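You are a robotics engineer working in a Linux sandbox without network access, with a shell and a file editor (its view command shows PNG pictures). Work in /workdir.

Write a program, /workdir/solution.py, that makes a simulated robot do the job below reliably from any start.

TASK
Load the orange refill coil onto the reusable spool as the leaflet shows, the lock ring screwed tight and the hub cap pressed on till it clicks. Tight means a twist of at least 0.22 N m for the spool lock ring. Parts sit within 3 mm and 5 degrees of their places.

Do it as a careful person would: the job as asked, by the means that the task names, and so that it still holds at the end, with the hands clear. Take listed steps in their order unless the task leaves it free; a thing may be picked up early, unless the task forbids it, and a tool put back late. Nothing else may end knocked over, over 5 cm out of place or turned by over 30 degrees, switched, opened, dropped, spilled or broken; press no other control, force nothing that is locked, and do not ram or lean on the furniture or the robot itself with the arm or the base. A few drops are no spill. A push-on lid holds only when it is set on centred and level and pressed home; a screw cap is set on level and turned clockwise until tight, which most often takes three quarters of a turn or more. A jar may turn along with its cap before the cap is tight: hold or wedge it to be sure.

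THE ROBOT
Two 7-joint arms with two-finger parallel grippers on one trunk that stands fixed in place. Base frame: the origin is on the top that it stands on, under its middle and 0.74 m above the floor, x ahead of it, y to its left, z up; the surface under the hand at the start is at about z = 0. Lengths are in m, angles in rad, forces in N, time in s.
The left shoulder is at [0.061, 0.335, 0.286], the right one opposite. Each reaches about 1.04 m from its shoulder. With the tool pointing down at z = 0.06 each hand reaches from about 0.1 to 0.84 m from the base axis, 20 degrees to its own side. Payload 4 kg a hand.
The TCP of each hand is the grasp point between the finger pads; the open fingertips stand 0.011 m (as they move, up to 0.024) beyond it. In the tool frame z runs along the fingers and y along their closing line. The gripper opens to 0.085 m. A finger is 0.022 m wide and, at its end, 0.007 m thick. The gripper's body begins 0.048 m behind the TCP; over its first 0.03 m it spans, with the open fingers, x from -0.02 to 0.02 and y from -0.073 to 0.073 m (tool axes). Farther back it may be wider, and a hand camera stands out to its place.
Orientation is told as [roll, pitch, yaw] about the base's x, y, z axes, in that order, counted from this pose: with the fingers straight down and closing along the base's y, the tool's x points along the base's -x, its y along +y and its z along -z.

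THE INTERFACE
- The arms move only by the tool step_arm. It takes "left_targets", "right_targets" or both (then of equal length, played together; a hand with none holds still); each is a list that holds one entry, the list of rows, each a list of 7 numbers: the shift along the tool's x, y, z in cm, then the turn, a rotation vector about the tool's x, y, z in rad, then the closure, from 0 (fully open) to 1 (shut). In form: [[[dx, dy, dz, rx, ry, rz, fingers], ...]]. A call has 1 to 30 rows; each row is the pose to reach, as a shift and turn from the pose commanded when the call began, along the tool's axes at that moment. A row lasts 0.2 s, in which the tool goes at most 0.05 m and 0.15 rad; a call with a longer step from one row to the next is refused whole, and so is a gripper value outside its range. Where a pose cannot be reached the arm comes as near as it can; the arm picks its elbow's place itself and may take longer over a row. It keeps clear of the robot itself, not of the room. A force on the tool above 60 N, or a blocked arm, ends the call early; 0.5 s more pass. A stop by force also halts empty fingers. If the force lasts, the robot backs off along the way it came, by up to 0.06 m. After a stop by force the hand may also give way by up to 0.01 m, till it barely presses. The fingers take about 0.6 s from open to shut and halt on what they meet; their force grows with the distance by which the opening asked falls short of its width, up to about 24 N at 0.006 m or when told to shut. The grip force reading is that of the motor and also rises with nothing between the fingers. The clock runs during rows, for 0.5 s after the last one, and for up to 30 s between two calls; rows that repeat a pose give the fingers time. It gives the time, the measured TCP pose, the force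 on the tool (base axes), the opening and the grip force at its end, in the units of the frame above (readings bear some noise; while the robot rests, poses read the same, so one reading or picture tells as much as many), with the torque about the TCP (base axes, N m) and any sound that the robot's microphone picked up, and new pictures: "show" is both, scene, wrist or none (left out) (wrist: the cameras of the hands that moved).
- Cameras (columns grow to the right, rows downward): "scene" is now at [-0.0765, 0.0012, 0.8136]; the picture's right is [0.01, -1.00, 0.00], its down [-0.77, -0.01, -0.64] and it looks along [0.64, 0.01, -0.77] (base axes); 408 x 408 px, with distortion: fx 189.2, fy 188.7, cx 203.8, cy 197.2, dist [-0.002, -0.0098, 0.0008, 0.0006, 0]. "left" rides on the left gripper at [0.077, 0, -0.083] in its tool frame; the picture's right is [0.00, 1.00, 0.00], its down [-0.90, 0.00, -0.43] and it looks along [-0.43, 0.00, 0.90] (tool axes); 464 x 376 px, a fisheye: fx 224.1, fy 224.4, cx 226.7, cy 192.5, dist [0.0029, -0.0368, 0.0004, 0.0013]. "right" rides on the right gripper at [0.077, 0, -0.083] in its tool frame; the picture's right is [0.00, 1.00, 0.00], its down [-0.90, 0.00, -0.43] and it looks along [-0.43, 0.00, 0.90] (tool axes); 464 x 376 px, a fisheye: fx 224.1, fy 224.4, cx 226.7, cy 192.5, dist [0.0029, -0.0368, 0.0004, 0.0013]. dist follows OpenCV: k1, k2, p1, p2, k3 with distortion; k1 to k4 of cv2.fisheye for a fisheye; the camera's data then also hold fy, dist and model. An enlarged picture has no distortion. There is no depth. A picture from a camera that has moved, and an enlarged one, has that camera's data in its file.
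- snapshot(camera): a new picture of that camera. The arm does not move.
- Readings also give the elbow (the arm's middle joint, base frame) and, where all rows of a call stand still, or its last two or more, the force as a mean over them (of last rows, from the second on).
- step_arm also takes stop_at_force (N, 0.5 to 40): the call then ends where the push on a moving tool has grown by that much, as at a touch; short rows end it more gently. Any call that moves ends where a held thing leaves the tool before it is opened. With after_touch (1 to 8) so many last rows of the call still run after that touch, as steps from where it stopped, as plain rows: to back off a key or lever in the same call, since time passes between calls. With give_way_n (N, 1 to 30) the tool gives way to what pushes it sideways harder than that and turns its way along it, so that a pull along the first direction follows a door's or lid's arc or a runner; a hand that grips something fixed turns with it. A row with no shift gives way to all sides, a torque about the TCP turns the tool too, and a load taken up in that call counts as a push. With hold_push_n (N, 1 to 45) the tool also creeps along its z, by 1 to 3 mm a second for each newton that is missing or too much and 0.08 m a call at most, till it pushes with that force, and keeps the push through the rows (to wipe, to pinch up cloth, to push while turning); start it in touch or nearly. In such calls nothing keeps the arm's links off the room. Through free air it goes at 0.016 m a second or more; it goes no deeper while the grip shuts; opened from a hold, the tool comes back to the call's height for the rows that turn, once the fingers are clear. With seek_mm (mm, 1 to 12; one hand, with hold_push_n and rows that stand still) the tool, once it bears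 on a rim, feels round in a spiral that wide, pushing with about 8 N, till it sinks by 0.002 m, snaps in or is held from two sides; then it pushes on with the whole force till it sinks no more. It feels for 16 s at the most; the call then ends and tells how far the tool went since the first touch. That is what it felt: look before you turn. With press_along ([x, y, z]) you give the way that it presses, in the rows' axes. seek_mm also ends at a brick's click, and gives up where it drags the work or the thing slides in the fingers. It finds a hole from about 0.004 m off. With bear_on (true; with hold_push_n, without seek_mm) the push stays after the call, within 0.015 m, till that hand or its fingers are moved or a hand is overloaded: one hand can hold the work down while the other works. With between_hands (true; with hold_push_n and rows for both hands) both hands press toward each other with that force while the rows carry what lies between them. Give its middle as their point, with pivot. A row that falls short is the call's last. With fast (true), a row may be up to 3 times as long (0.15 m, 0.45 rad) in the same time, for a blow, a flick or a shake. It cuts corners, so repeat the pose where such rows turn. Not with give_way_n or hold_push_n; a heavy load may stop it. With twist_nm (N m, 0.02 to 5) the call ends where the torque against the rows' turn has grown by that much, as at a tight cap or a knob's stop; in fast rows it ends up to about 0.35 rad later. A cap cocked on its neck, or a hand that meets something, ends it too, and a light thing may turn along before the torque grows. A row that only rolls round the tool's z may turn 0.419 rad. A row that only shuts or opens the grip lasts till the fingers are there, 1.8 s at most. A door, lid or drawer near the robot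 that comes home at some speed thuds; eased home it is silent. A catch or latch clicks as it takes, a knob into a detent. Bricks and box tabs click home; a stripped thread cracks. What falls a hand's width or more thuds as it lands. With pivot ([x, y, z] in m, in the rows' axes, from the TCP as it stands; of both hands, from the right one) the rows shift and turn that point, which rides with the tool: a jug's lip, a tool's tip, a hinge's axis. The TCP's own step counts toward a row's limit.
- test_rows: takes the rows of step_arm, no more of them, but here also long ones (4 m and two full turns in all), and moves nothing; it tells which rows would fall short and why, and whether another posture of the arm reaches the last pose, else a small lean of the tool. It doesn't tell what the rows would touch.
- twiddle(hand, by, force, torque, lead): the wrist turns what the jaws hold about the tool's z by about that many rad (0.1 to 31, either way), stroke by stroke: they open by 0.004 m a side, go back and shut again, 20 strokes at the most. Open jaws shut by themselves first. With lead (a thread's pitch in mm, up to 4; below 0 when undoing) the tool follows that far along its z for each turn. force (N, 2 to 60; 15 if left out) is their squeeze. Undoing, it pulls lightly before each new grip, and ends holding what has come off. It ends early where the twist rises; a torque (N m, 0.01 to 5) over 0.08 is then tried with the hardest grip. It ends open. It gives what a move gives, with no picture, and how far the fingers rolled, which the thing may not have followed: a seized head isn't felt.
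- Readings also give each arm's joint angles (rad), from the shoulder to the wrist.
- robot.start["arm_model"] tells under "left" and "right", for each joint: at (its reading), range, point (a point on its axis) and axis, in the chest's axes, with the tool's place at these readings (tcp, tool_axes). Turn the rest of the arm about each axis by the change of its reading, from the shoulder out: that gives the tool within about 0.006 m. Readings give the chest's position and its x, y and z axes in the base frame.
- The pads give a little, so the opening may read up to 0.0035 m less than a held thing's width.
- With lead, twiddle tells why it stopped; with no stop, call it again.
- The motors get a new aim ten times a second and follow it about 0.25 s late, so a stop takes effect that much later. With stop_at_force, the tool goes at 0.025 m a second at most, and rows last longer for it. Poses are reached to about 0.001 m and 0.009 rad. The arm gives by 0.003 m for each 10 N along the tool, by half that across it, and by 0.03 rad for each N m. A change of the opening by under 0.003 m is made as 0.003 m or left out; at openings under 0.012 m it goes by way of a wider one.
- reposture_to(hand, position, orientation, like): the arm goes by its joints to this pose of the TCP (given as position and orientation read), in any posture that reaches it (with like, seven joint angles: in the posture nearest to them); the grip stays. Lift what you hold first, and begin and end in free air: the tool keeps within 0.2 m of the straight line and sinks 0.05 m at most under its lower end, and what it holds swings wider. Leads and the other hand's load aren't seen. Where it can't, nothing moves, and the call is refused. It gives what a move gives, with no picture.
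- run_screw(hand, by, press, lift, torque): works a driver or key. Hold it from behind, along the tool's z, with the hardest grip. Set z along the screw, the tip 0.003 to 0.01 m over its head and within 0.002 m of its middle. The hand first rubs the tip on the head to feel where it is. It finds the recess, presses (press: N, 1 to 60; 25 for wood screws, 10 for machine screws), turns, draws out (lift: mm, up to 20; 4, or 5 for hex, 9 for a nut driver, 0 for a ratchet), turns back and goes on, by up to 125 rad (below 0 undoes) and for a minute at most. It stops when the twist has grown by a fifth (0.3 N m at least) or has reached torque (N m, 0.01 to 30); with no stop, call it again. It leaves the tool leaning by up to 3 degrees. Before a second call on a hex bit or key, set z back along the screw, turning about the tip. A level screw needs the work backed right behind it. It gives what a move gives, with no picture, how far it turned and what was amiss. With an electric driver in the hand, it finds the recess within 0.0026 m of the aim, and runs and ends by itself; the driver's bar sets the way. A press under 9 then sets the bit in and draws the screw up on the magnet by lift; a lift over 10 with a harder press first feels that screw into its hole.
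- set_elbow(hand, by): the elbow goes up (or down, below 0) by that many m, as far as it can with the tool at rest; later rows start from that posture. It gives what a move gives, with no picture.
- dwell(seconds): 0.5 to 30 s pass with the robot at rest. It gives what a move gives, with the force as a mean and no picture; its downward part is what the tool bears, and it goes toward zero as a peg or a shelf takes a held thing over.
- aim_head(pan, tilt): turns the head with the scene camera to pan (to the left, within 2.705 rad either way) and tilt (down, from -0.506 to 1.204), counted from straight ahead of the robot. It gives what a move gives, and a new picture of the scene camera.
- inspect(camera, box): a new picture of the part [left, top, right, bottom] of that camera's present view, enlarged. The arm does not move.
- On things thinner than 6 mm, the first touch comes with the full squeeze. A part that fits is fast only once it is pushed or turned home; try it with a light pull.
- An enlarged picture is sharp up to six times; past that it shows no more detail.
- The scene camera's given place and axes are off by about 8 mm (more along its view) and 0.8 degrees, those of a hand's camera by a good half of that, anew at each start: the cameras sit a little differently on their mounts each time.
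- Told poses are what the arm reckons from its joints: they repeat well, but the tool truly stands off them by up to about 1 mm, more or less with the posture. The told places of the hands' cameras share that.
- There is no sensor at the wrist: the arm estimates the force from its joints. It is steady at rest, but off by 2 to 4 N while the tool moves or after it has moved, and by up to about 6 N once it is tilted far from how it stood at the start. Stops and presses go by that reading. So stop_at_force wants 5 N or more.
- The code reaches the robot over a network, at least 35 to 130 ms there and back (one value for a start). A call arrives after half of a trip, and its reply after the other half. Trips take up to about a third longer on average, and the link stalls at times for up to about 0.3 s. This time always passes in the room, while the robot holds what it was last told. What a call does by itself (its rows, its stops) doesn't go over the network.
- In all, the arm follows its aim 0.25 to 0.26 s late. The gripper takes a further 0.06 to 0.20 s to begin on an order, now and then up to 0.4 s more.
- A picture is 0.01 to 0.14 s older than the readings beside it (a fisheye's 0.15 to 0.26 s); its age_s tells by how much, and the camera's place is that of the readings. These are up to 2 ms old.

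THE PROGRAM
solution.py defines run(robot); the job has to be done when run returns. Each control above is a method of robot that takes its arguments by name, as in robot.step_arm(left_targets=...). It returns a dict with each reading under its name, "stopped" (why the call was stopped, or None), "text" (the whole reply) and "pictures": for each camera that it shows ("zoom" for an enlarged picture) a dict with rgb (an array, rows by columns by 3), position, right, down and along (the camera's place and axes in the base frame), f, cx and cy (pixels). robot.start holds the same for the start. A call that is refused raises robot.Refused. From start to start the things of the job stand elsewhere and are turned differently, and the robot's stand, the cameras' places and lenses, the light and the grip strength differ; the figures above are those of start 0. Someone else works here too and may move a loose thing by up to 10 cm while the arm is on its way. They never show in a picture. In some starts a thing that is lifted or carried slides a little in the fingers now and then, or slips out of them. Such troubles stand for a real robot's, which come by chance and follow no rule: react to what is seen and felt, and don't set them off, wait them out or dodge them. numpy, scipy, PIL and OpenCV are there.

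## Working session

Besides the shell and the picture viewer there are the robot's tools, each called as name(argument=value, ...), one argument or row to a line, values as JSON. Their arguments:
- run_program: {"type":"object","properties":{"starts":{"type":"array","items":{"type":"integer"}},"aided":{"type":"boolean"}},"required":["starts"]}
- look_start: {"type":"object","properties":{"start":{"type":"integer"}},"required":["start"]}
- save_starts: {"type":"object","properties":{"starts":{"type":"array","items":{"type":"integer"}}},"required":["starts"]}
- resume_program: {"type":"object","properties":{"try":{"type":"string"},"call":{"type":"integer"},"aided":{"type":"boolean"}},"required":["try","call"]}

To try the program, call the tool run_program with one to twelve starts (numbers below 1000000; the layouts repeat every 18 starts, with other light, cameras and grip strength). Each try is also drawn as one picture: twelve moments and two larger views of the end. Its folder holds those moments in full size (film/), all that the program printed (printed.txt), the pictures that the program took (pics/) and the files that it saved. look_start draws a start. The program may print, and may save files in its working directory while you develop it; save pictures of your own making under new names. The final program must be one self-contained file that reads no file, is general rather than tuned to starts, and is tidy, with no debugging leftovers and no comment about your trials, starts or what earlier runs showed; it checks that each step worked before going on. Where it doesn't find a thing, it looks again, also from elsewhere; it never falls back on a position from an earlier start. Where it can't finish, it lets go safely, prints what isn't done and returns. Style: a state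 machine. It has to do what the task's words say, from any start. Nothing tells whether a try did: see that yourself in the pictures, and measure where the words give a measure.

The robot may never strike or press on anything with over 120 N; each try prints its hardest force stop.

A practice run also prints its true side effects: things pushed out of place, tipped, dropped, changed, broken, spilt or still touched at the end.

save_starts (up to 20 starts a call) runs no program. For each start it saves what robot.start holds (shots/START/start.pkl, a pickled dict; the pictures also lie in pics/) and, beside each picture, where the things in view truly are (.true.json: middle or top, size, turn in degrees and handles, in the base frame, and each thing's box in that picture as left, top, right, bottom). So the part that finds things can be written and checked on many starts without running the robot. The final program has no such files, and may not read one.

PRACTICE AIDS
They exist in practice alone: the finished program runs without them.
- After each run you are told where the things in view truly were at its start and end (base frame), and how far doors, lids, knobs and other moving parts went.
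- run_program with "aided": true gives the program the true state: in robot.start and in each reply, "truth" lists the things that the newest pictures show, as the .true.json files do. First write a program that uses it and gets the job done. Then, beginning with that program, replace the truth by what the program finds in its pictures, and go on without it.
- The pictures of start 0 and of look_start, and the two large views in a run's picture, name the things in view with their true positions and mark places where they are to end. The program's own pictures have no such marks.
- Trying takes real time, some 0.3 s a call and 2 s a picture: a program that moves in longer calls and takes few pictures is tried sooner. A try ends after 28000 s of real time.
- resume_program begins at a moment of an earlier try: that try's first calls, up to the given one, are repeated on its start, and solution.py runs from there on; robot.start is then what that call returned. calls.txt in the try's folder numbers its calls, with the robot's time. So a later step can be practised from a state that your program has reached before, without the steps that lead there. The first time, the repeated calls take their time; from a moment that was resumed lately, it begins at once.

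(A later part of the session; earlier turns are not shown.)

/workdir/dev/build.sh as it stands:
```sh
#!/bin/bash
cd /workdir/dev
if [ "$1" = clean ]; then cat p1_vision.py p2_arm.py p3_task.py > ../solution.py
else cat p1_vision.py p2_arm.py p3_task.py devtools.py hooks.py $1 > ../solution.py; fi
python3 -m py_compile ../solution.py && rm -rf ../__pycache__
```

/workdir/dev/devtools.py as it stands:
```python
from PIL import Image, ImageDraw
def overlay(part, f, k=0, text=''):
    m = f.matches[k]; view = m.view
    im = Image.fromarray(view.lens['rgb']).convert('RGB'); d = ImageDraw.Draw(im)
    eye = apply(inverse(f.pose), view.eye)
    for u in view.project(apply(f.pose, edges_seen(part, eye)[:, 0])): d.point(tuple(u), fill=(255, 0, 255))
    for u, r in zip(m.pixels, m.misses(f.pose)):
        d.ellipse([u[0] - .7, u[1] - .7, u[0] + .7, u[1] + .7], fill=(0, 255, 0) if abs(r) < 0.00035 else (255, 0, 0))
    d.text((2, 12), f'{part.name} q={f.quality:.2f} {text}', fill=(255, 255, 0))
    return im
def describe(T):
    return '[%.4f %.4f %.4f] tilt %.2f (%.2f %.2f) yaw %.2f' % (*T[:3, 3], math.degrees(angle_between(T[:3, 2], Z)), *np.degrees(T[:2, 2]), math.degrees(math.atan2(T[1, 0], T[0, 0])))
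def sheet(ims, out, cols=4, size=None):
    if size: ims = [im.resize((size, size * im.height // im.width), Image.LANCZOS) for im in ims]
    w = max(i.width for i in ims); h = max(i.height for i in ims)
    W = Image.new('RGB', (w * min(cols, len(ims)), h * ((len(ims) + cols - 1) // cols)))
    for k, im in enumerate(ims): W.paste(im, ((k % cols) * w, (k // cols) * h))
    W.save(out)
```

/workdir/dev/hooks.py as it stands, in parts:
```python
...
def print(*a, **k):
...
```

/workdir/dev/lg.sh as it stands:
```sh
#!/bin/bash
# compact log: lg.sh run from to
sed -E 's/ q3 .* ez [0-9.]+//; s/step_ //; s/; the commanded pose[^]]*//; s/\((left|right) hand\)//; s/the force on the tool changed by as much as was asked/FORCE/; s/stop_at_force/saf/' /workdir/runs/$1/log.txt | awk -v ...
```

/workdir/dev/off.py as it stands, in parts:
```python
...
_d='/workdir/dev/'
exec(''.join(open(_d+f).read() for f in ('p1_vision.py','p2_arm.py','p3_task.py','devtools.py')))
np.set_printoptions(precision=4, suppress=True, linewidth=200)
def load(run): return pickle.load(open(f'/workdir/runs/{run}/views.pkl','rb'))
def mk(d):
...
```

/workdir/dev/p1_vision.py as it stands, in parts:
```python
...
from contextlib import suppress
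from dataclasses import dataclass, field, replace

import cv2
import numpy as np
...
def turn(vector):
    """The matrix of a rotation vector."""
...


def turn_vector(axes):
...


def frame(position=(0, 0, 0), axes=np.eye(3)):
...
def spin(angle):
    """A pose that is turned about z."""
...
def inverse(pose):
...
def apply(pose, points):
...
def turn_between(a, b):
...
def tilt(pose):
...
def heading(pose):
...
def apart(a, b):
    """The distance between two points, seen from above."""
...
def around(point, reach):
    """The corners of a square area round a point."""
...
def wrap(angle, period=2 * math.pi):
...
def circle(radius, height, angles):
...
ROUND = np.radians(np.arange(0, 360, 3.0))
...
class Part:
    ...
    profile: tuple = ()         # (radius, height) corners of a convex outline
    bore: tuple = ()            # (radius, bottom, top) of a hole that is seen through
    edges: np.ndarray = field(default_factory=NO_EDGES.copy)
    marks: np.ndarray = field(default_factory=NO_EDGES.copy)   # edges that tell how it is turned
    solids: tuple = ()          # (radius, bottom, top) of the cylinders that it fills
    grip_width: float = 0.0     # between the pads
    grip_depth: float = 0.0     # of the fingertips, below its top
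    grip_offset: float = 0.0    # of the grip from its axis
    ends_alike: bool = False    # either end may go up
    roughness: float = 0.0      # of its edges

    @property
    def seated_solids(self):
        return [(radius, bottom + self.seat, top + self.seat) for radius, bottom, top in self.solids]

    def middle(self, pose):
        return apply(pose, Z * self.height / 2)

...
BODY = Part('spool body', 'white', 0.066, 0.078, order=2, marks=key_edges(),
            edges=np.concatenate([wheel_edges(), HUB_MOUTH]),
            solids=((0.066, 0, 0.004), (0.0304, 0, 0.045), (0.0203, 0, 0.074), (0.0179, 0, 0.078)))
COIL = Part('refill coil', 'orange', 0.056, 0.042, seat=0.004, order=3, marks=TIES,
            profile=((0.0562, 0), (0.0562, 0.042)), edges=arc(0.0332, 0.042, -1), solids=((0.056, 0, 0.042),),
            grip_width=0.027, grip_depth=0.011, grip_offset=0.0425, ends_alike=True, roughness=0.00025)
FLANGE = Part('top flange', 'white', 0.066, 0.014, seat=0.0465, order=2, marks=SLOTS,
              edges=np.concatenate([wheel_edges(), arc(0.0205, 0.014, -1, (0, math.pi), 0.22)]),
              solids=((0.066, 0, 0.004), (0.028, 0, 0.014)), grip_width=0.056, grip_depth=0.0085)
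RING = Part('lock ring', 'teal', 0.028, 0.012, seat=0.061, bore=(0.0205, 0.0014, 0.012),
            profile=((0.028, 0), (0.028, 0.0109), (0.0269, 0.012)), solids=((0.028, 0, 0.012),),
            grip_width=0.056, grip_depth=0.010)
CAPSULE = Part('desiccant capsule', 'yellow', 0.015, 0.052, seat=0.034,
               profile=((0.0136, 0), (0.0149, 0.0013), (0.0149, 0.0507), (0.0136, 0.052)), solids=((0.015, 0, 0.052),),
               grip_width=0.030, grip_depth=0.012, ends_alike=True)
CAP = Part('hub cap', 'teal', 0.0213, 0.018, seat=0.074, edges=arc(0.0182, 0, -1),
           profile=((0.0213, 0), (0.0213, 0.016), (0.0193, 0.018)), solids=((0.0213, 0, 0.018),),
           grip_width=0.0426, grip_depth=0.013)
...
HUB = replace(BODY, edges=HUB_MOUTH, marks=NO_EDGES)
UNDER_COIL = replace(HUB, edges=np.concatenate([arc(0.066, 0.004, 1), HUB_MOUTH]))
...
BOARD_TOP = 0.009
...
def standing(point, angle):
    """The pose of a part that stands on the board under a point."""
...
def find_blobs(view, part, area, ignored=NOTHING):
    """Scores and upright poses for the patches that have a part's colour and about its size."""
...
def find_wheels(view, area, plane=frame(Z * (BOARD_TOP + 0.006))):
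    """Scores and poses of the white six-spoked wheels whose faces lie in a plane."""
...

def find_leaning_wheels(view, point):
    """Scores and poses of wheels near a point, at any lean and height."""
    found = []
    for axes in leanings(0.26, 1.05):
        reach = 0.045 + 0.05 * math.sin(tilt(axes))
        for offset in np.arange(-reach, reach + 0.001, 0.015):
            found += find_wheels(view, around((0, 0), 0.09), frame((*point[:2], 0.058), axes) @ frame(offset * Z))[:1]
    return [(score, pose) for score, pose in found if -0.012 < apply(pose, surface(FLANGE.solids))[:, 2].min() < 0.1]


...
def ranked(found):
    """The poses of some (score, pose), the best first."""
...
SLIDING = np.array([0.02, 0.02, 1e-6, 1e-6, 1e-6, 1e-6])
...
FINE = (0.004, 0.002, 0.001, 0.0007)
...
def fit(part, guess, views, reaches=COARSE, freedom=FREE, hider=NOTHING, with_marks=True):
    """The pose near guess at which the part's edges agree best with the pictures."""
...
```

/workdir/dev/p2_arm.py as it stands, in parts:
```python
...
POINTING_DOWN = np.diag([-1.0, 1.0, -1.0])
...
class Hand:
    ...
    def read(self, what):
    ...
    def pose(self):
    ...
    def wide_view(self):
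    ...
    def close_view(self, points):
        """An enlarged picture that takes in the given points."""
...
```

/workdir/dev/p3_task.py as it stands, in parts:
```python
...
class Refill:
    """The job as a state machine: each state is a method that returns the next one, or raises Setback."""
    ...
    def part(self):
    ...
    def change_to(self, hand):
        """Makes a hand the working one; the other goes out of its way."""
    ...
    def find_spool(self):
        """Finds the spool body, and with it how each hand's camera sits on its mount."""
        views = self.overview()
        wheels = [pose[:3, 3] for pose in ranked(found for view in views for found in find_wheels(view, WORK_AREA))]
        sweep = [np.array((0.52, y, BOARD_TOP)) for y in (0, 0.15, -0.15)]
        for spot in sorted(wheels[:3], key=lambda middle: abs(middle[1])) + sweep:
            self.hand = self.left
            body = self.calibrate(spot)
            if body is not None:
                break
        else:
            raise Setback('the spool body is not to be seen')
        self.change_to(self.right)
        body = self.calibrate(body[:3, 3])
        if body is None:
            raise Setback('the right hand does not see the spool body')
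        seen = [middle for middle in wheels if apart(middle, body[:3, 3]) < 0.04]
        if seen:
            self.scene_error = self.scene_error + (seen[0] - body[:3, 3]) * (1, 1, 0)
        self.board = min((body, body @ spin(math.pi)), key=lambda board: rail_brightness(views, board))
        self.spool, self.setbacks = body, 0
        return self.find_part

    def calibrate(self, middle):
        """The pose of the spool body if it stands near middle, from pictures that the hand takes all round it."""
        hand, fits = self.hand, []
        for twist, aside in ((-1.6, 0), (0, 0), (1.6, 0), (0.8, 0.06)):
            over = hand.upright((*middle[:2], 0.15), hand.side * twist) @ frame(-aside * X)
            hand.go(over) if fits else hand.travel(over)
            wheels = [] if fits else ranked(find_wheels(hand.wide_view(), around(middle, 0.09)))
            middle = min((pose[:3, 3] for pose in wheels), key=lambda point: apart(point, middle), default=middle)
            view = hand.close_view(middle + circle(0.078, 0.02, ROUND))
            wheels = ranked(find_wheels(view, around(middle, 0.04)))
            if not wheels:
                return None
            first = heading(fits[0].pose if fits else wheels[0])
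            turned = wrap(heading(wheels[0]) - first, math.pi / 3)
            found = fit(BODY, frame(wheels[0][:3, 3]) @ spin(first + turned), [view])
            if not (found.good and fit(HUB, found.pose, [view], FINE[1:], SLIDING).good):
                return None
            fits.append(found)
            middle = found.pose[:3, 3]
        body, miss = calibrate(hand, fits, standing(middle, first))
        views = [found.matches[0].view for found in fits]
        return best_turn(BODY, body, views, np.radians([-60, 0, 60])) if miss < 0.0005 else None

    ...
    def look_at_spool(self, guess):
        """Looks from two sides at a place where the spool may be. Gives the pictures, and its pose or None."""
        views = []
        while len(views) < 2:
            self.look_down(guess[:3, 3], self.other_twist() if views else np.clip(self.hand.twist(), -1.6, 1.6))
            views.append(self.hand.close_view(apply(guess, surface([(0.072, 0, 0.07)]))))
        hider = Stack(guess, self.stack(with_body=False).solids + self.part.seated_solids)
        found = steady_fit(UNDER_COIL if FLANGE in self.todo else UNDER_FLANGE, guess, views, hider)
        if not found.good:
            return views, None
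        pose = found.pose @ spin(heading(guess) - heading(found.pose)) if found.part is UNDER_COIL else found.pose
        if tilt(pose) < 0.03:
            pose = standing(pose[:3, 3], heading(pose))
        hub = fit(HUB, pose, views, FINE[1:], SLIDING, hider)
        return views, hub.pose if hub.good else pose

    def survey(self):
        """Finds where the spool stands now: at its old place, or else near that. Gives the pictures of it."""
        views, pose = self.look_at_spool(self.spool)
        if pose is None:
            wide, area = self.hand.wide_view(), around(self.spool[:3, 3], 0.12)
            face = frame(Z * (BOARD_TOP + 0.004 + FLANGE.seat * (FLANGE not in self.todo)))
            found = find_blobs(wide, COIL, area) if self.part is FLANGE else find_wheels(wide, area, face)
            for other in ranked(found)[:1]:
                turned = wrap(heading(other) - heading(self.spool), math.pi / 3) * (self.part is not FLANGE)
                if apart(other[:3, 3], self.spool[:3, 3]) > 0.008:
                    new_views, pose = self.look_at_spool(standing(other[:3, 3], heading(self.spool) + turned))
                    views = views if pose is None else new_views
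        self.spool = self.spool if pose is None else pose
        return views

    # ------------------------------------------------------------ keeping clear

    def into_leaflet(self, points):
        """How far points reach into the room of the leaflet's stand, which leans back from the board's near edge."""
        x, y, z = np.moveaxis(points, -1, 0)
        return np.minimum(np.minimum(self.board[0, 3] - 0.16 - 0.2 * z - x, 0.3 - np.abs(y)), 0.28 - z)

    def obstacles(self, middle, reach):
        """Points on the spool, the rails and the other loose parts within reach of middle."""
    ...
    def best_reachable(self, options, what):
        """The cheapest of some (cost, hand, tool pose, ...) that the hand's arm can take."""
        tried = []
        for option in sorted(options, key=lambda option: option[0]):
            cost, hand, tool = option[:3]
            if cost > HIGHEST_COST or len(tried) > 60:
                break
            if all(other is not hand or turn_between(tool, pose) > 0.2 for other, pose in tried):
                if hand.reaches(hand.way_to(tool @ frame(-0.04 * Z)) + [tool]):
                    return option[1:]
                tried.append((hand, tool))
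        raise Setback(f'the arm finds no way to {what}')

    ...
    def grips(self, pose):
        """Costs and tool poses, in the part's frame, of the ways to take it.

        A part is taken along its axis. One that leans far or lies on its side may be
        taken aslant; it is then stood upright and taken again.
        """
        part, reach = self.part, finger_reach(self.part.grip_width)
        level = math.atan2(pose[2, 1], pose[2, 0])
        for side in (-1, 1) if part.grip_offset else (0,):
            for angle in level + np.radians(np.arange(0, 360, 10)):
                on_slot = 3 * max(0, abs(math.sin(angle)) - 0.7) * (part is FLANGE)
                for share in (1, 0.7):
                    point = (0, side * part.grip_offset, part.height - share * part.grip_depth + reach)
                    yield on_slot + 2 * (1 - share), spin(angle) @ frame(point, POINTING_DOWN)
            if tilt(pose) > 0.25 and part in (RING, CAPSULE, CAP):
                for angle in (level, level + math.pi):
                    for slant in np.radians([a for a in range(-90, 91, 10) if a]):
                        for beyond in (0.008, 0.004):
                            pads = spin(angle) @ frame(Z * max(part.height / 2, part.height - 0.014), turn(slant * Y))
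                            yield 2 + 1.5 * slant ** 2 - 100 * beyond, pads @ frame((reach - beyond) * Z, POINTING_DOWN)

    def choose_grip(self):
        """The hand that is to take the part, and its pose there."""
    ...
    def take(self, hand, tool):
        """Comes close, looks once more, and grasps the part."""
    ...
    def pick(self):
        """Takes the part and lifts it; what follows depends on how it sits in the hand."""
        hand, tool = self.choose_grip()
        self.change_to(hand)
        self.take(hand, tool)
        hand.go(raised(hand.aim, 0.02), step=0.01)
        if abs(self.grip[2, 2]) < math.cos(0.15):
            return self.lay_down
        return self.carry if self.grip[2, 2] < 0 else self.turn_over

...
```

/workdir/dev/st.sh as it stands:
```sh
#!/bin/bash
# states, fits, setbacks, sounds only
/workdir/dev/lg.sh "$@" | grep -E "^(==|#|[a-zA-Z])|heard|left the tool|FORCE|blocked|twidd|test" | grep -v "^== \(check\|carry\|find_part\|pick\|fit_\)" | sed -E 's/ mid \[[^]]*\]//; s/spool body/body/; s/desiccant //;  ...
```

```bash
cd /workdir/dev; cat > ed.py <<'E'
def sub(path, pairs):
    s = open(path).read()
    for a, b in pairs:
        assert s.count(a) == 1, (path, a, s.count(a))
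        s = s.replace(a, b)
    open(path, 'w').write(s)
E
python3 - <<'E'
from ed import sub
sub('p1_vision.py', [
('''def find_leaning_wheels(view, point):
''','''def find_level_wheels(view, area):
    """Scores and poses of wheels on the board, for a camera that may be nearer or farther than it is told."""
    return [found for height in np.arange(-0.024, 0.025, 0.006)
            for found in find_wheels(view, area, frame(Z * (BOARD_TOP + 0.004 + height)))[:1]]


def find_leaning_wheels(view, point):
'''),
])
sub('p3_task.py', [
("""            wheels = [] if fits else ranked(find_wheels(hand.wide_view(), around(middle, 0.09)))
            middle = min((pose[:3, 3] for pose in wheels), key=lambda point: apart(point, middle), default=middle)
            view = hand.close_view(middle + circle(0.078, 0.02, ROUND))
            wheels = ranked(find_wheels(view, around(middle, 0.04)))
            if not wheels:
""","""            wheels = ranked(find_level_wheels(hand.wide_view(), around(middle, 0.07)))
            if wheels:
                view = hand.close_view(apply(wheels[0], circle(0.078, 0.016, ROUND)))
                wheels = ranked(find_level_wheels(view, around(wheels[0][:3, 3], 0.02)))
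            if not wheels:
"""),
("""        seen = [middle for middle in wheels if apart(middle, body[:3, 3]) < 0.04]
""","""        seen = [middle for middle in wheels if apart(middle, body[:3, 3]) < 0.06]
"""),
("""        sweep = [np.array((0.52, y, BOARD_TOP)) for y in (0, 0.15, -0.15)]
""","""        sweep = [np.array((x, y, BOARD_TOP)) for x in (0.48, 0.6) for y in (0, 0.12, -0.12)]
"""),
("""            if all(other is not hand or turn_between(tool, pose) > 0.2 for other, pose in tried):
                if hand.reaches""","""            if all(other is not hand or turn_between(tool, pose) > 0.2 for other, pose in tried):
                self.change_to(hand)
                if hand.reaches"""),
('''        """The cheapest of some (cost, hand, tool pose, ...) that the hand's arm can take."""
''','''        """The cheapest of some (cost, hand, tool pose, ...) that can be reached; that hand becomes the working one."""
'''),
("""        hand, tool = self.choose_grip()
        self.change_to(hand)
""","""        hand, tool = self.choose_grip()
"""),
("""            if tilt(pose) > 0.25 and part in (RING, CAPSULE, CAP):
                for angle in (level, level + math.pi):
                    for slant in np.radians([a for a in range(-90, 91, 10) if a]):
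                        for beyond in (0.008, 0.004):
                            pads = spin(angle) @ frame(Z * max(part.height / 2, part.height - 0.014), turn(slant * Y))
                            yield 2 + 1.5 * slant ** 2 - 100 * beyond, pads @ frame((reach - beyond) * Z, POINTING_DOWN)
""","""            point = (0, side * part.grip_offset, max(part.height / 2, part.height - 0.014))
            for angle, slant, beyond in product((level, level + math.pi), np.radians(slants), (0.008, 0.004)):
                pads = spin(angle) @ frame(point, turn(slant * Y))
                yield 2 + 1.5 * slant ** 2 - 100 * beyond, pads @ frame((reach - beyond) * Z, POINTING_DOWN)
"""),
("""        level = math.atan2(pose[2, 1], pose[2, 0])
""","""        level = math.atan2(pose[2, 1], pose[2, 0])
        slants = [a for a in range(-part.grip_slant, part.grip_slant + 1, 10) if a and tilt(pose) > 0.25]
"""),
])
sub('p1_vision.py', [
("""from dataclasses import dataclass, field, replace
""","""from dataclasses import dataclass, field, replace
from itertools import product
"""),
("""    ends_alike: bool = False    # either end may go up
""","""    grip_slant: int = 90        # degrees by which the fingers may come in askew to its axis
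    ends_alike: bool = False    # either end may go up
"""),
("grip_offset=0.0425, ends_alike=True, roughness=0.00025)","grip_offset=0.0425, grip_slant=40, ends_alike=True, roughness=0.00025)"),
("grip_width=0.056, grip_depth=0.0085)","grip_width=0.056, grip_depth=0.0085, grip_slant=0)"),
])
E
cat > t20.py <<'E'
from off import *
V=load('020_start220')
for k in (4,5,6,7,10,11):
  v=mk(V[k]); t=time.process_time()
  W=sorted(find_level_wheels(v,around((0.482,-0.014),0.07)),key=lambda x:-x[0])
  print(time.process_time()-t)
  for s,p in W[:3]:
    f=fit(BODY,frame(p[:3,3])@spin(heading(p)),[v]); h=fit(HUB,f.pose,[v],FINE[1:],SLIDING)
    print(k,'%.2f'%s,describe(p),describe(f.pose),'%.2f %.2f'%(f.quality,h.quality))
rows=[]
for f in sorted(glob.glob('/workdir/runs/0[12]*/states.pkl')):
    try: S=pickle.load(open(f,'rb')); ks=sorted(S)
    except: continue
    if ks[0]!=0: continue
    a,b=S[ks[0]],S[ks[-1]]
    for h in ('left','right'):
        d=inverse(a[h]['mount'])@b[h]['mount']
        if np.abs(d[:3,3]).max()>0: rows.append(np.r_[1000*d[:3,3],np.degrees(turn_vector(d[:3,:3]))])
rows=np.array(rows); print(); print(len(rows), rows.std(0), np.abs(rows).max(0))
E
python3 t20.py
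```

```text
0.14444561099999997
4 0.64 [0.5040 -0.0260 0.0270] tilt 0.00 (0.00 0.00) yaw 0.00 [0.5044 -0.0256 0.0254] tilt 0.52 (-0.36 0.38) yaw 0.62 1.00 1.00
4 0.56 [0.5060 -0.0240 0.0210] tilt 0.00 (0.00 0.00) yaw 0.00 [0.5044 -0.0256 0.0254] tilt 0.52 (-0.36 0.38) yaw 0.62 1.00 1.00
4 0.55 [0.5020 -0.0260 0.0330] tilt 0.00 (0.00 0.00) yaw 0.00 [0.5044 -0.0256 0.0254] tilt 0.52 (-0.36 0.38) yaw 0.62 1.00 1.00
0.126060187
5 0.59 [0.5040 -0.0260 0.0270] tilt 0.00 (0.00 0.00) yaw 0.00 [0.5038 -0.0255 0.0262] tilt 0.49 (-0.47 0.14) yaw 0.56 0.99 1.00
5 0.53 [0.5060 -0.0240 0.0210] tilt 0.00 (0.00 0.00) yaw 0.00 [0.5038 -0.0255 0.0261] tilt 0.49 (-0.47 0.14) yaw 0.56 0.99 1.00
5 0.50 [0.5020 -0.0260 0.0330] tilt 0.00 (0.00 0.00) yaw 0.00 [0.5038 -0.0255 0.0262] tilt 0.49 (-0.47 0.14) yaw 0.56 0.99 1.00
0.14190850899999996
6 0.64 [0.5040 -0.0260 0.0270] tilt 0.00 (0.00 0.00) yaw 0.00 [0.5040 -0.0262 0.0252] tilt 0.54 (-0.37 0.40) yaw 0.44 1.00 1.00
6 0.57 [0.5060 -0.0260 0.0210] tilt 0.00 (0.00 0.00) yaw 0.00 [0.5040 -0.0262 0.0252] tilt 0.54 (-0.37 0.40) yaw 0.44 1.00 1.00
6 0.56 [0.5020 -0.0280 0.0330] tilt 0.00 (0.00 0.00) yaw 0.00 [0.5040 -0.0262 0.0252] tilt 0.54 (-0.37 0.40) yaw 0.44 1.00 1.00
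0.12635386699999995
7 0.59 [0.5040 -0.0260 0.0270] tilt 0.00 (0.00 0.00) yaw 0.00 [0.5039 -0.0257 0.0259] tilt 0.54 (-0.51 0.17) yaw 0.51 0.99 1.00
7 0.53 [0.5060 -0.0240 0.0210] tilt 0.00 (0.00 0.00) yaw 0.00 [0.5039 -0.0257 0.0259] tilt 0.54 (-0.51 0.17) yaw 0.51 0.99 1.00
7 0.50 [0.5020 -0.0260 0.0330] tilt 0.00 (0.00 0.00) yaw 0.00 [0.5039 -0.0257 0.0259] tilt 0.54 (-0.51 0.17) yaw 0.51 0.99 1.00
0.14235280000000006
10 0.78 [0.5040 -0.0260 0.0270] tilt 0.00 (0.00 0.00) yaw 0.00 [0.5039 -0.0262 0.0253] tilt 0.51 (-0.41 0.29) yaw 0.48 1.00 1.00
10 0.70 [0.5060 -0.0260 0.0210] tilt 0.00 (0.00 0.00) yaw 0.00 [0.5039 -0.0262 0.0253] tilt 0.51 (-0.41 0.29) yaw 0.48 1.00 1.00
10 0.68 [0.5040 -0.0280 0.0330] tilt 0.00 (0.00 0.00) yaw 0.00 [0.5039 -0.0262 0.0253] tilt 0.51 (-0.41 0.29) yaw 0.48 1.00 1.00
0.12679478700000013
11 0.69 [0.5040 -0.0260 0.0270] tilt 0.00 (0.00 0.00) yaw 0.00 [0.5040 -0.0257 0.0258] tilt 0.50 (-0.49 0.06) yaw 0.52 1.00 1.00
11 0.61 [0.5060 -0.0240 0.0210] tilt 0.00 (0.00 0.00) yaw 0.00 [0.5040 -0.0257 0.0258] tilt 0.50 (-0.49 0.06) yaw 0.52 1.00 1.00
11 0.60 [0.5040 -0.0280 0.0330] tilt 0.00 (0.00 0.00) yaw 0.00 [0.5040 -0.0257 0.0258] tilt 0.50 (-0.49 0.06) yaw 0.52 1.00 1.00

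101 [3.1705 2.9082 5.312  0.2953 0.3317 0.3962] [ 8.3764  7.0511 11.8693  0.8205  0.8261  1.2168]
```

```bash
cd /workdir/dev; python3 resume.py 020_start217 47
```

```text
resume 020_start217 47 recover
```

resume_program(
  try="020_start217",
  call=47,
  aided=true,
)

```text
start 217: the program ran to its end; ended at 437 s after 242 calls; force stops 0; side effects: none; picture: runs/021_start217/film.png
truly, at the start (base frame, m): filament refill coil middle [0.613, 0.039, 0.028], turned -9.0 degrees; spool top flange middle [0.493, 0.217, 0.024], turned 9.0 degrees; desiccant capsule middle [0.518, -0.39, 0.035], turned -168.0 degrees; spool lock ring middle [0.597, 0.371, 0.012], turned 35.0 degrees; spool hub cap middle [0.44, -0.282, 0.018], turned 92.0 degrees; reusable spool body middle [0.46, -0.02, 0.048], turned 90.0 degrees; spool refill board middle [0.46, -0.02, 0.009], turned 90.0 degrees; spool refill leaflet middle [0.195, -0.02, 0.133], turned 90.0 degrees
truly, at the end (base frame, m): filament refill coil middle [0.46, -0.02, 0.034], turned -30.0 degrees; spool top flange middle [0.46, -0.02, 0.063], turned 89.0 degrees; spool lock ring middle [0.46, -0.02, 0.076], turned 18.0 degrees; spool hub cap middle [0.46, -0.02, 0.092], turned 86.0 degrees
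[246] hub cap: it is no longer where it was seen
[283] heard : snap
[289] the spool is loaded
[289] SUMMARY [] time 436.9
```

```bash
cd /workdir/dev; ls ../runs | tail -3; W=200 ./st.sh 021_start217 0 110 | grep -v " test "; python3 resume.py 020_start212 156
```

```text
020_start222
020_start223
021_start217
== recover (coil) after call 50
# look_at_spool body [0.4599 -0.0199 0.0093] tilt 0.00 (-0.00 -0.00) yaw -0.16 q 0.64 [0] TRUE [0.459, -0.02, 0.048] yaw 90.0 tilt 0
# best 0.1s coil [0.4604 -0.0215 0.0134] tilt 2.98 (-1.93 2.27) yaw 0.08 q 0.26 [1] TRUE [0.516, -0.01, 0.067] yaw -36.0 tilt 55
== measure_part (coil) after call 59
# best 0.6s coil [0.4998 -0.0131 0.0554] tilt 55.24 (46.18 9.10) yaw 117.84 q 0.95 [2] TRUE [0.516, -0.01, 0.067] yaw -36.0 tilt 55
# take it left cost 2.42 of best 1.39 twist, lean (0.8361730693058966, array([-0.0852,  0.4322,  0.    ]))
# take coil [0.4981 -0.0124 0.0547] tilt 55.12 (46.11 9.11) yaw 117.88 q 0.96 [3] TRUE [0.515, -0.01, 0.069] yaw -39.0 tilt 54
== lay_down (coil) after call 98
# put it down left cost 0.46 of best 0.46 twist, lean (1.7293752744406339, array([ 0.4647, -0.2457,  0.    ]))
  101 l t=114.0 [0.3889, 0.1247, 0.0578] [0.003, 0.522, -2.054] F [1.0, -1.2, -3.1] T [0.56, 0.21, 0.29] w 0.0283 {'saf': 10} ["stopped in row 6 : FORCE]
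== measure_part (coil) after call 104
# best 0.2s coil [0.4304 0.1129 0.0126] tilt 4.32 (-0.24 -4.31) yaw 57.50 q 0.96 [4] TRUE [0.43, 0.111, 0.034] yaw 28.0 tilt 4
# take it left cost 0.01 of best 0.01 twist, lean (-0.28572649910714576, array([ 0.0753, -0.0041,  0.    ]))
resume 020_start212 156 recover
```

resume_program(
  try="020_start212",
  call=156,
  aided=true,
)

```text
start 212: the program ran to its end; ended at 501 s after 174 calls; force stops 0; side effects: none; picture: runs/022_start212/film.png
truly, at the start (base frame, m): filament refill coil middle [0.533, -0.175, 0.03], turned 110.0 degrees; spool top flange middle [0.629, 0.277, 0.018], turned 72.0 degrees; desiccant capsule middle [0.54, -0.413, 0.015], turned -5.0 degrees; spool lock ring middle [0.64, 0.42, 0.012], turned 12.0 degrees; spool hub cap middle [0.463, -0.368, 0.016], turned 173.0 degrees; reusable spool body middle [0.51, 0.03, 0.048], turned 90.0 degrees; spool refill board middle [0.51, 0.03, 0.009], turned 90.0 degrees; spool refill leaflet middle [0.201, -0.009, 0.133], turned 92.0 degrees
truly, at the end (base frame, m): filament refill coil middle [0.51, 0.031, 0.034], turned 89.0 degrees; spool top flange middle [0.511, 0.031, 0.063], turned 89.0 degrees; desiccant capsule middle [0.511, 0.031, 0.068], turned -2.0 degrees; spool lock ring middle [0.51, 0.031, 0.076], turned 0.0 degrees; spool hub cap middle [0.51, 0.031, 0.092], turned 173.0 degrees
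[324] heard : snap
[330] the spool is loaded
[330] SUMMARY [] time 501.2
```

```bash
cd /workdir/dev; cat > x_shift.py <<'E'

# ---- practice: a wrong idea of where the spool is, and the other hand for each part
_RNG = np.random.default_rng()
_survey = Refill.survey
def _shifted(self):
    old = self.spool
    self.spool = frame(circle(_RNG.uniform(0.015, 0.09), 0, _RNG.uniform(0, 6.28))) @ old
    views = _survey(self)
    print('SHIFT', self.part.name, 'off by %.4f' % apart(old[:3, 3], self.spool[:3, 3]), 'yaw %.1f' % math.degrees(heading(self.spool) - heading(old)))
    if apart(old[:3, 3], self.spool[:3, 3]) > 0.005:
        self.spool = old
        return _survey(self)
    return views
Refill.survey = _shifted
_br = Refill.best_reachable
def _other(self, options, what):
    if what == 'take it' and self.setbacks == 0:
        want = self.right if self.part in (RING, FLANGE) else self.left
        options = [(o[0] + 3 * (o[1] is not want), *o[1:]) for o in options]
    r = _br(self, options, what)
    print('HAND', self.part.name, r[0].name)
    return r
Refill.best_reachable = _other
E
./build.sh x_shift.py
```

```text
(no output)
```

run_program(
  starts=[220,224,225,226],
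  aided=true,
)

```text
start 220: the program ran to its end; ended at 376 s after 295 calls; force stops 0; side effects: none; picture: runs/023_start220/film.png
truly, at the start (base frame, m): filament refill coil middle [0.644, -0.227, 0.03], turned -56.0 degrees; spool top flange middle [0.66, 0.225, 0.015], turned 20.0 degrees; desiccant capsule middle [0.57, -0.335, 0.035], turned 90.0 degrees; spool lock ring middle [0.612, 0.358, 0.015], turned -77.0 degrees; spool hub cap middle [0.501, -0.283, 0.018], turned 164.0 degrees; reusable spool body middle [0.51, -0.02, 0.048], turned 90.0 degrees; spool refill leaflet middle [0.209, 0.022, 0.133], turned 91.0 degrees; spool refill board middle [0.51, -0.02, 0.009], turned 90.0 degrees
truly, at the end (base frame, m): filament refill coil middle [0.51, -0.018, 0.034], turned -31.0 degrees; spool top flange middle [0.51, -0.019, 0.063], turned 89.0 degrees; desiccant capsule middle [0.51, -0.019, 0.068], turned 94.0 degrees; spool lock ring middle [0.51, -0.018, 0.076], turned -46.0 degrees; spool hub cap middle [0.51, -0.018, 0.092], turned 163.0 degrees
[59] HAND refill coil right
[76] SHIFT refill coil off by 0.0809 yaw 0.0
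[104] HAND top flange left
[125] SHIFT top flange off by 0.0243 yaw 0.0
[153] HAND lock ring left
[193] SHIFT lock ring off by 0.0012 yaw -1.1
[218] HAND desiccant capsule right
[242] SHIFT desiccant capsule off by 0.0007 yaw -358.7
[266] HAND hub cap right
[284] heard : snap
[294] SHIFT hub cap off by 0.0008 yaw -0.0
[295] the spool is loaded
[295] SUMMARY [] time 375.5

start 224: the program ran to its end; ended at 394 s after 281 calls; force stops 0; side effects: none; picture: runs/023_start224/film.png
truly, at the start (base frame, m): filament refill coil middle [0.59, -0.274, 0.03], turned -45.0 degrees; spool top flange middle [0.557, 0.14, 0.024], turned -76.0 degrees; desiccant capsule middle [0.567, -0.444, 0.035], turned -135.0 degrees; spool lock ring middle [0.582, 0.291, 0.015], turned -28.0 degrees; spool hub cap middle [0.485, -0.414, 0.018], turned -53.0 degrees; reusable spool body middle [0.51, -0.07, 0.048], turned 90.0 degrees; spool refill leaflet middle [0.245, -0.07, 0.133], turned 90.0 degrees; spool refill board middle [0.51, -0.07, 0.009], turned 90.0 degrees
truly, at the end (base frame, m): filament refill coil middle [0.51, -0.07, 0.034], turned -27.0 degrees; spool top flange middle [0.511, -0.07, 0.063], turned -91.0 degrees; desiccant capsule middle [0.51, -0.07, 0.068], turned -141.0 degrees; spool lock ring middle [0.51, -0.071, 0.076], turned -41.0 degrees; spool hub cap middle [0.51, -0.071, 0.092], turned -57.0 degrees
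[58] HAND refill coil right
[75] SHIFT refill coil off by 0.0248 yaw 0.0
[90] HAND top flange right
[110] SHIFT top flange off by 0.0433 yaw 0.0
[138] HAND lock ring left
[178] SHIFT lock ring off by 0.0013 yaw -0.2
[202] HAND desiccant capsule right
[225] SHIFT desiccant capsule off by 0.0012 yaw -1.1
[249] HAND hub cap right
[270] heard : snap
[280] SHIFT hub cap off by 0.0006 yaw 0.2
[281] the spool is loaded
[281] SUMMARY [] time 393.7

start 225: the program ran to its end; ended at 411 s after 288 calls; force stops 0; side effects: none; picture: runs/023_start225/film.png
truly, at the start (base frame, m): filament refill coil middle [0.607, -0.176, 0.03], turned 68.0 degrees; spool top flange middle [0.574, 0.219, 0.022], turned 160.0 degrees; desiccant capsule middle [0.471, -0.378, 0.026], turned 69.0 degrees; spool lock ring middle [0.599, 0.355, 0.015], turned -163.0 degrees; spool hub cap middle [0.564, -0.342, 0.018], turned -150.0 degrees; reusable spool body middle [0.51, 0.03, 0.048], turned 90.0 degrees; spool refill leaflet middle [0.245, 0.03, 0.133], turned 90.0 degrees; spool refill board middle [0.51, 0.03, 0.009], turned 90.0 degrees
truly, at the end (base frame, m): filament refill coil middle [0.51, 0.031, 0.034], turned 90.0 degrees; spool top flange middle [0.51, 0.031, 0.063], turned 89.0 degrees; desiccant capsule middle [0.51, 0.031, 0.068], turned 72.0 degrees; spool lock ring middle [0.51, 0.031, 0.076], turned -154.0 degrees; spool hub cap middle [0.51, 0.031, 0.092], turned -150.0 degrees
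[46] HAND refill coil left
[64] SHIFT refill coil off by 0.0746 yaw 0.0
[92] HAND top flange left
[113] SHIFT top flange off by 0.0806 yaw 0.0
[142] HAND lock ring left
[183] SHIFT lock ring off by 0.0005 yaw -1.2
[208] HAND desiccant capsule right
[231] SHIFT desiccant capsule off by 0.0003 yaw 0.2
[255] HAND hub cap right
[277] heard : snap
[287] SHIFT hub cap off by 0.0011 yaw 1.0
[288] the spool is loaded
[288] SUMMARY [] time 410.8

start 226: the program ran to its end; ended at 379 s after 285 calls; force stops 0; side effects: none; picture: runs/023_start226/film.png
truly, at the start (base frame, m): filament refill coil middle [0.59, -0.135, 0.03], turned 27.0 degrees; spool top flange middle [0.554, 0.404, 0.016], turned -51.0 degrees; desiccant capsule middle [0.507, -0.353, 0.035], turned 157.0 degrees; spool lock ring middle [0.638, 0.164, 0.015], turned 118.0 degrees; spool hub cap middle [0.492, -0.289, 0.018], turned 75.0 degrees; reusable spool body middle [0.51, 0.03, 0.048], turned 90.0 degrees; spool refill board middle [0.51, 0.03, 0.009], turned 90.0 degrees; spool refill leaflet middle [0.2, -0.014, 0.133], turned 87.0 degrees
truly, at the end (base frame, m): filament refill coil middle [0.51, 0.029, 0.034], turned -29.0 degrees; spool top flange middle [0.51, 0.028, 0.063], turned -91.0 degrees; desiccant capsule middle [0.511, 0.028, 0.068], turned 155.0 degrees; spool lock ring middle [0.51, 0.029, 0.076], turned 156.0 degrees; spool hub cap middle [0.51, 0.029, 0.092], turned 79.0 degrees
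[45] HAND refill coil left
[64] SHIFT refill coil off by 0.0309 yaw 0.0
[92] HAND top flange left
[115] SHIFT top flange off by 0.0322 yaw 0.0
[143] HAND lock ring left
[180] SHIFT lock ring off by 0.0006 yaw -0.9
[205] HAND desiccant capsule right
[228] SHIFT desiccant capsule off by 0.0006 yaw 0.4
[252] HAND hub cap right
[274] heard : snap
[284] SHIFT hub cap off by 0.0015 yaw 0.3
[285] the spool is loaded
[285] SUMMARY [] time 378.6
```

```bash
cd /workdir/dev; grep -c "twidd r" ../runs/020_start2{15,18,21}/log.txt; python3 - <<'E'
from ed import sub
sub('p3_task.py', [
("""        hub = fit(HUB, pose, views, FINE[1:], SLIDING, hider)
        return views, hub.pose if hub.good else pose
""","""        hub = fit(HUB, pose, views, FINE[1:], SLIDING, hider)
        if hub.good:
            return views, hub.pose
        return views, None if found.part is UNDER_COIL else pose      # a rim alone may be the loose flange's
"""),
("""        views, pose = self.look_at_spool(self.spool)
        if pose is None:
            wide, area = self.hand.wide_view(), around(self.spool[:3, 3], 0.12)
            face = frame(Z * (BOARD_TOP + 0.004 + FLANGE.seat * (FLANGE not in self.todo)))
            found = find_blobs(wide, COIL, area) if self.part is FLANGE else find_wheels(wide, area, face)
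            for other in ranked(found)[:1]:
                turned = wrap(heading(other) - heading(self.spool), math.pi / 3) * (self.part is not FLANGE)
                if apart(other[:3, 3], self.spool[:3, 3]) > 0.008:
                    new_views, pose = self.look_at_spool(standing(other[:3, 3], heading(self.spool) + turned))
                    views = views if pose is None else new_views
        self.spool = self.spool if pose is None else pose
        return views
""","""        views, pose = self.look_at_spool(self.spool)
        if pose is not None:
            self.spool = pose
            return views
        for guess in self.spools_nearby():
            new_views, pose = self.look_at_spool(guess)
            if pose is not None:
                self.spool = pose
                return new_views
        return views

    def spools_nearby(self):
        \"\"\"Rough poses of what may be the spool, away from its old place: a wheel on top, or the coil.\"\"\"
        wide, area, angle = self.hand.wide_view(), around(self.spool[:3, 3], 0.12), heading(self.spool)
        face = frame(Z * (BOARD_TOP + 0.004 + FLANGE.seat * (self.part is not COIL)))
        guesses = [standing(pose[:3, 3], angle + wrap(heading(pose) - angle, math.pi / 3))
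                   for pose in ranked(find_wheels(wide, area, face))[:1]]
        if FLANGE in self.todo:
            guesses += [standing(pose[:3, 3], angle) for pose in ranked(find_blobs(wide, COIL, area))[:1]]
        return [guess for guess in guesses if apart(guess[:3, 3], self.spool[:3, 3]) > 0.008]
"""),
])
E
python3 - <<'E'
s=open('/workdir/dev/x_shift.py').read()
open('/workdir/dev/x_shift.py','w').write(s[:s.index('_br = ')])
E
./build.sh x_shift.py
```

```text
../runs/020_start215/log.txt:2
../runs/020_start218/log.txt:2
../runs/020_start221/log.txt:2
```

run_program(
  starts=[227,228,229],
  aided=true,
)

```text
start 227: the program ran to its end; ended at 364 s after 225 calls; force stops 0; side effects: none; picture: runs/024_start227/film.png
truly, at the start (base frame, m): filament refill coil middle [0.587, -0.202, 0.03], turned -91.0 degrees; spool top flange middle [0.575, 0.344, 0.02], turned -24.0 degrees; desiccant capsule middle [0.553, -0.351, 0.035], turned 138.0 degrees; spool lock ring middle [0.634, 0.243, 0.015], turned 112.0 degrees; spool hub cap middle [0.471, -0.351, 0.018], turned 100.0 degrees; reusable spool body middle [0.51, 0.03, 0.048], turned 90.0 degrees; spool refill board middle [0.51, 0.03, 0.009], turned 90.0 degrees; spool refill leaflet middle [0.197, -0.006, 0.133], turned 87.0 degrees
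truly, at the end (base frame, m): filament refill coil middle [0.51, 0.032, 0.034], turned -148.0 degrees; spool top flange middle [0.511, 0.032, 0.063], turned -91.0 degrees; desiccant capsule middle [0.51, 0.032, 0.068], turned 141.0 degrees; spool lock ring middle [0.51, 0.032, 0.076], turned 102.0 degrees; spool hub cap middle [0.51, 0.032, 0.092], turned 96.0 degrees
[66] SHIFT refill coil off by 0.0009 yaw -0.0
[100] SHIFT top flange off by 0.0012 yaw 0.1
[150] SHIFT lock ring off by 0.0008 yaw 0.7
[183] SHIFT desiccant capsule off by 0.0013 yaw -0.7
[214] heard : snap
[224] SHIFT hub cap off by 0.0011 yaw -1.2
[225] the spool is loaded
[225] SUMMARY [] time 364.2

start 228: the program ran to its end; ended at 362 s after 222 calls; force stops 0; side effects: none; picture: runs/024_start228/film.png
truly, at the start (base frame, m): filament refill coil middle [0.535, -0.197, 0.03], turned -13.0 degrees; spool top flange middle [0.576, 0.24, 0.018], turned 117.0 degrees; desiccant capsule middle [0.523, -0.374, 0.035], turned -150.0 degrees; spool lock ring middle [0.519, 0.316, 0.015], turned 90.0 degrees; spool hub cap middle [0.429, -0.35, 0.018], turned -8.0 degrees; reusable spool body middle [0.46, -0.02, 0.048], turned 90.0 degrees; spool refill board middle [0.46, -0.02, 0.009], turned 90.0 degrees; spool refill leaflet middle [0.195, -0.02, 0.133], turned 90.0 degrees
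truly, at the end (base frame, m): filament refill coil middle [0.46, -0.021, 0.034], turned -28.0 degrees; spool top flange middle [0.46, -0.02, 0.063], turned 89.0 degrees; desiccant capsule middle [0.46, -0.021, 0.068], turned -153.0 degrees; spool lock ring middle [0.46, -0.021, 0.076], turned 64.0 degrees; spool hub cap middle [0.46, -0.021, 0.092], turned -4.0 degrees
[65] SHIFT refill coil off by 0.0005 yaw 0.0
[99] SHIFT top flange off by 0.0008 yaw 0.1
[146] SHIFT lock ring off by 0.0010 yaw -1.2
[181] SHIFT desiccant capsule off by 0.0012 yaw -0.0
[211] heard : snap
[221] SHIFT hub cap off by 0.0002 yaw -0.1
[222] the spool is loaded
[222] SUMMARY [] time 362.1

start 229: the program ran to its end; ended at 402 s after 245 calls; force stops 0; side effects: none; picture: runs/024_start229/film.png
truly, at the start (base frame, m): filament refill coil middle [0.577, -0.143, 0.03], turned 38.0 degrees; spool top flange middle [0.593, 0.244, 0.022], turned -107.0 degrees; desiccant capsule middle [0.57, -0.354, 0.015], turned 0.0 degrees; spool lock ring middle [0.652, 0.439, 0.014], turned -73.0 degrees; spool hub cap middle [0.469, -0.307, 0.018], turned 11.0 degrees; reusable spool body middle [0.51, 0.08, 0.048], turned 90.0 degrees; spool refill board middle [0.51, 0.08, 0.009], turned 90.0 degrees; spool refill leaflet middle [0.208, 0.018, 0.133], turned 91.0 degrees
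truly, at the end (base frame, m): filament refill coil middle [0.51, 0.08, 0.034], turned 86.0 degrees; spool top flange middle [0.51, 0.081, 0.063], turned -91.0 degrees; desiccant capsule middle [0.511, 0.08, 0.068], turned 28.0 degrees; spool lock ring middle [0.51, 0.08, 0.076], turned -85.0 degrees; spool hub cap middle [0.51, 0.08, 0.092], turned 9.0 degrees
[67] SHIFT refill coil off by 0.0005 yaw 0.0
[100] SHIFT top flange off by 0.0003 yaw -0.3
[148] SHIFT lock ring off by 0.0005 yaw -1.2
[201] SHIFT desiccant capsule off by 0.0006 yaw 0.3
[234] heard : snap
[244] SHIFT hub cap off by 0.0009 yaw 0.1
[245] the spool is loaded
[245] SUMMARY [] time 401.5
```

```bash
cd /workdir/dev; ./build.sh
```

```text
(no output)
```

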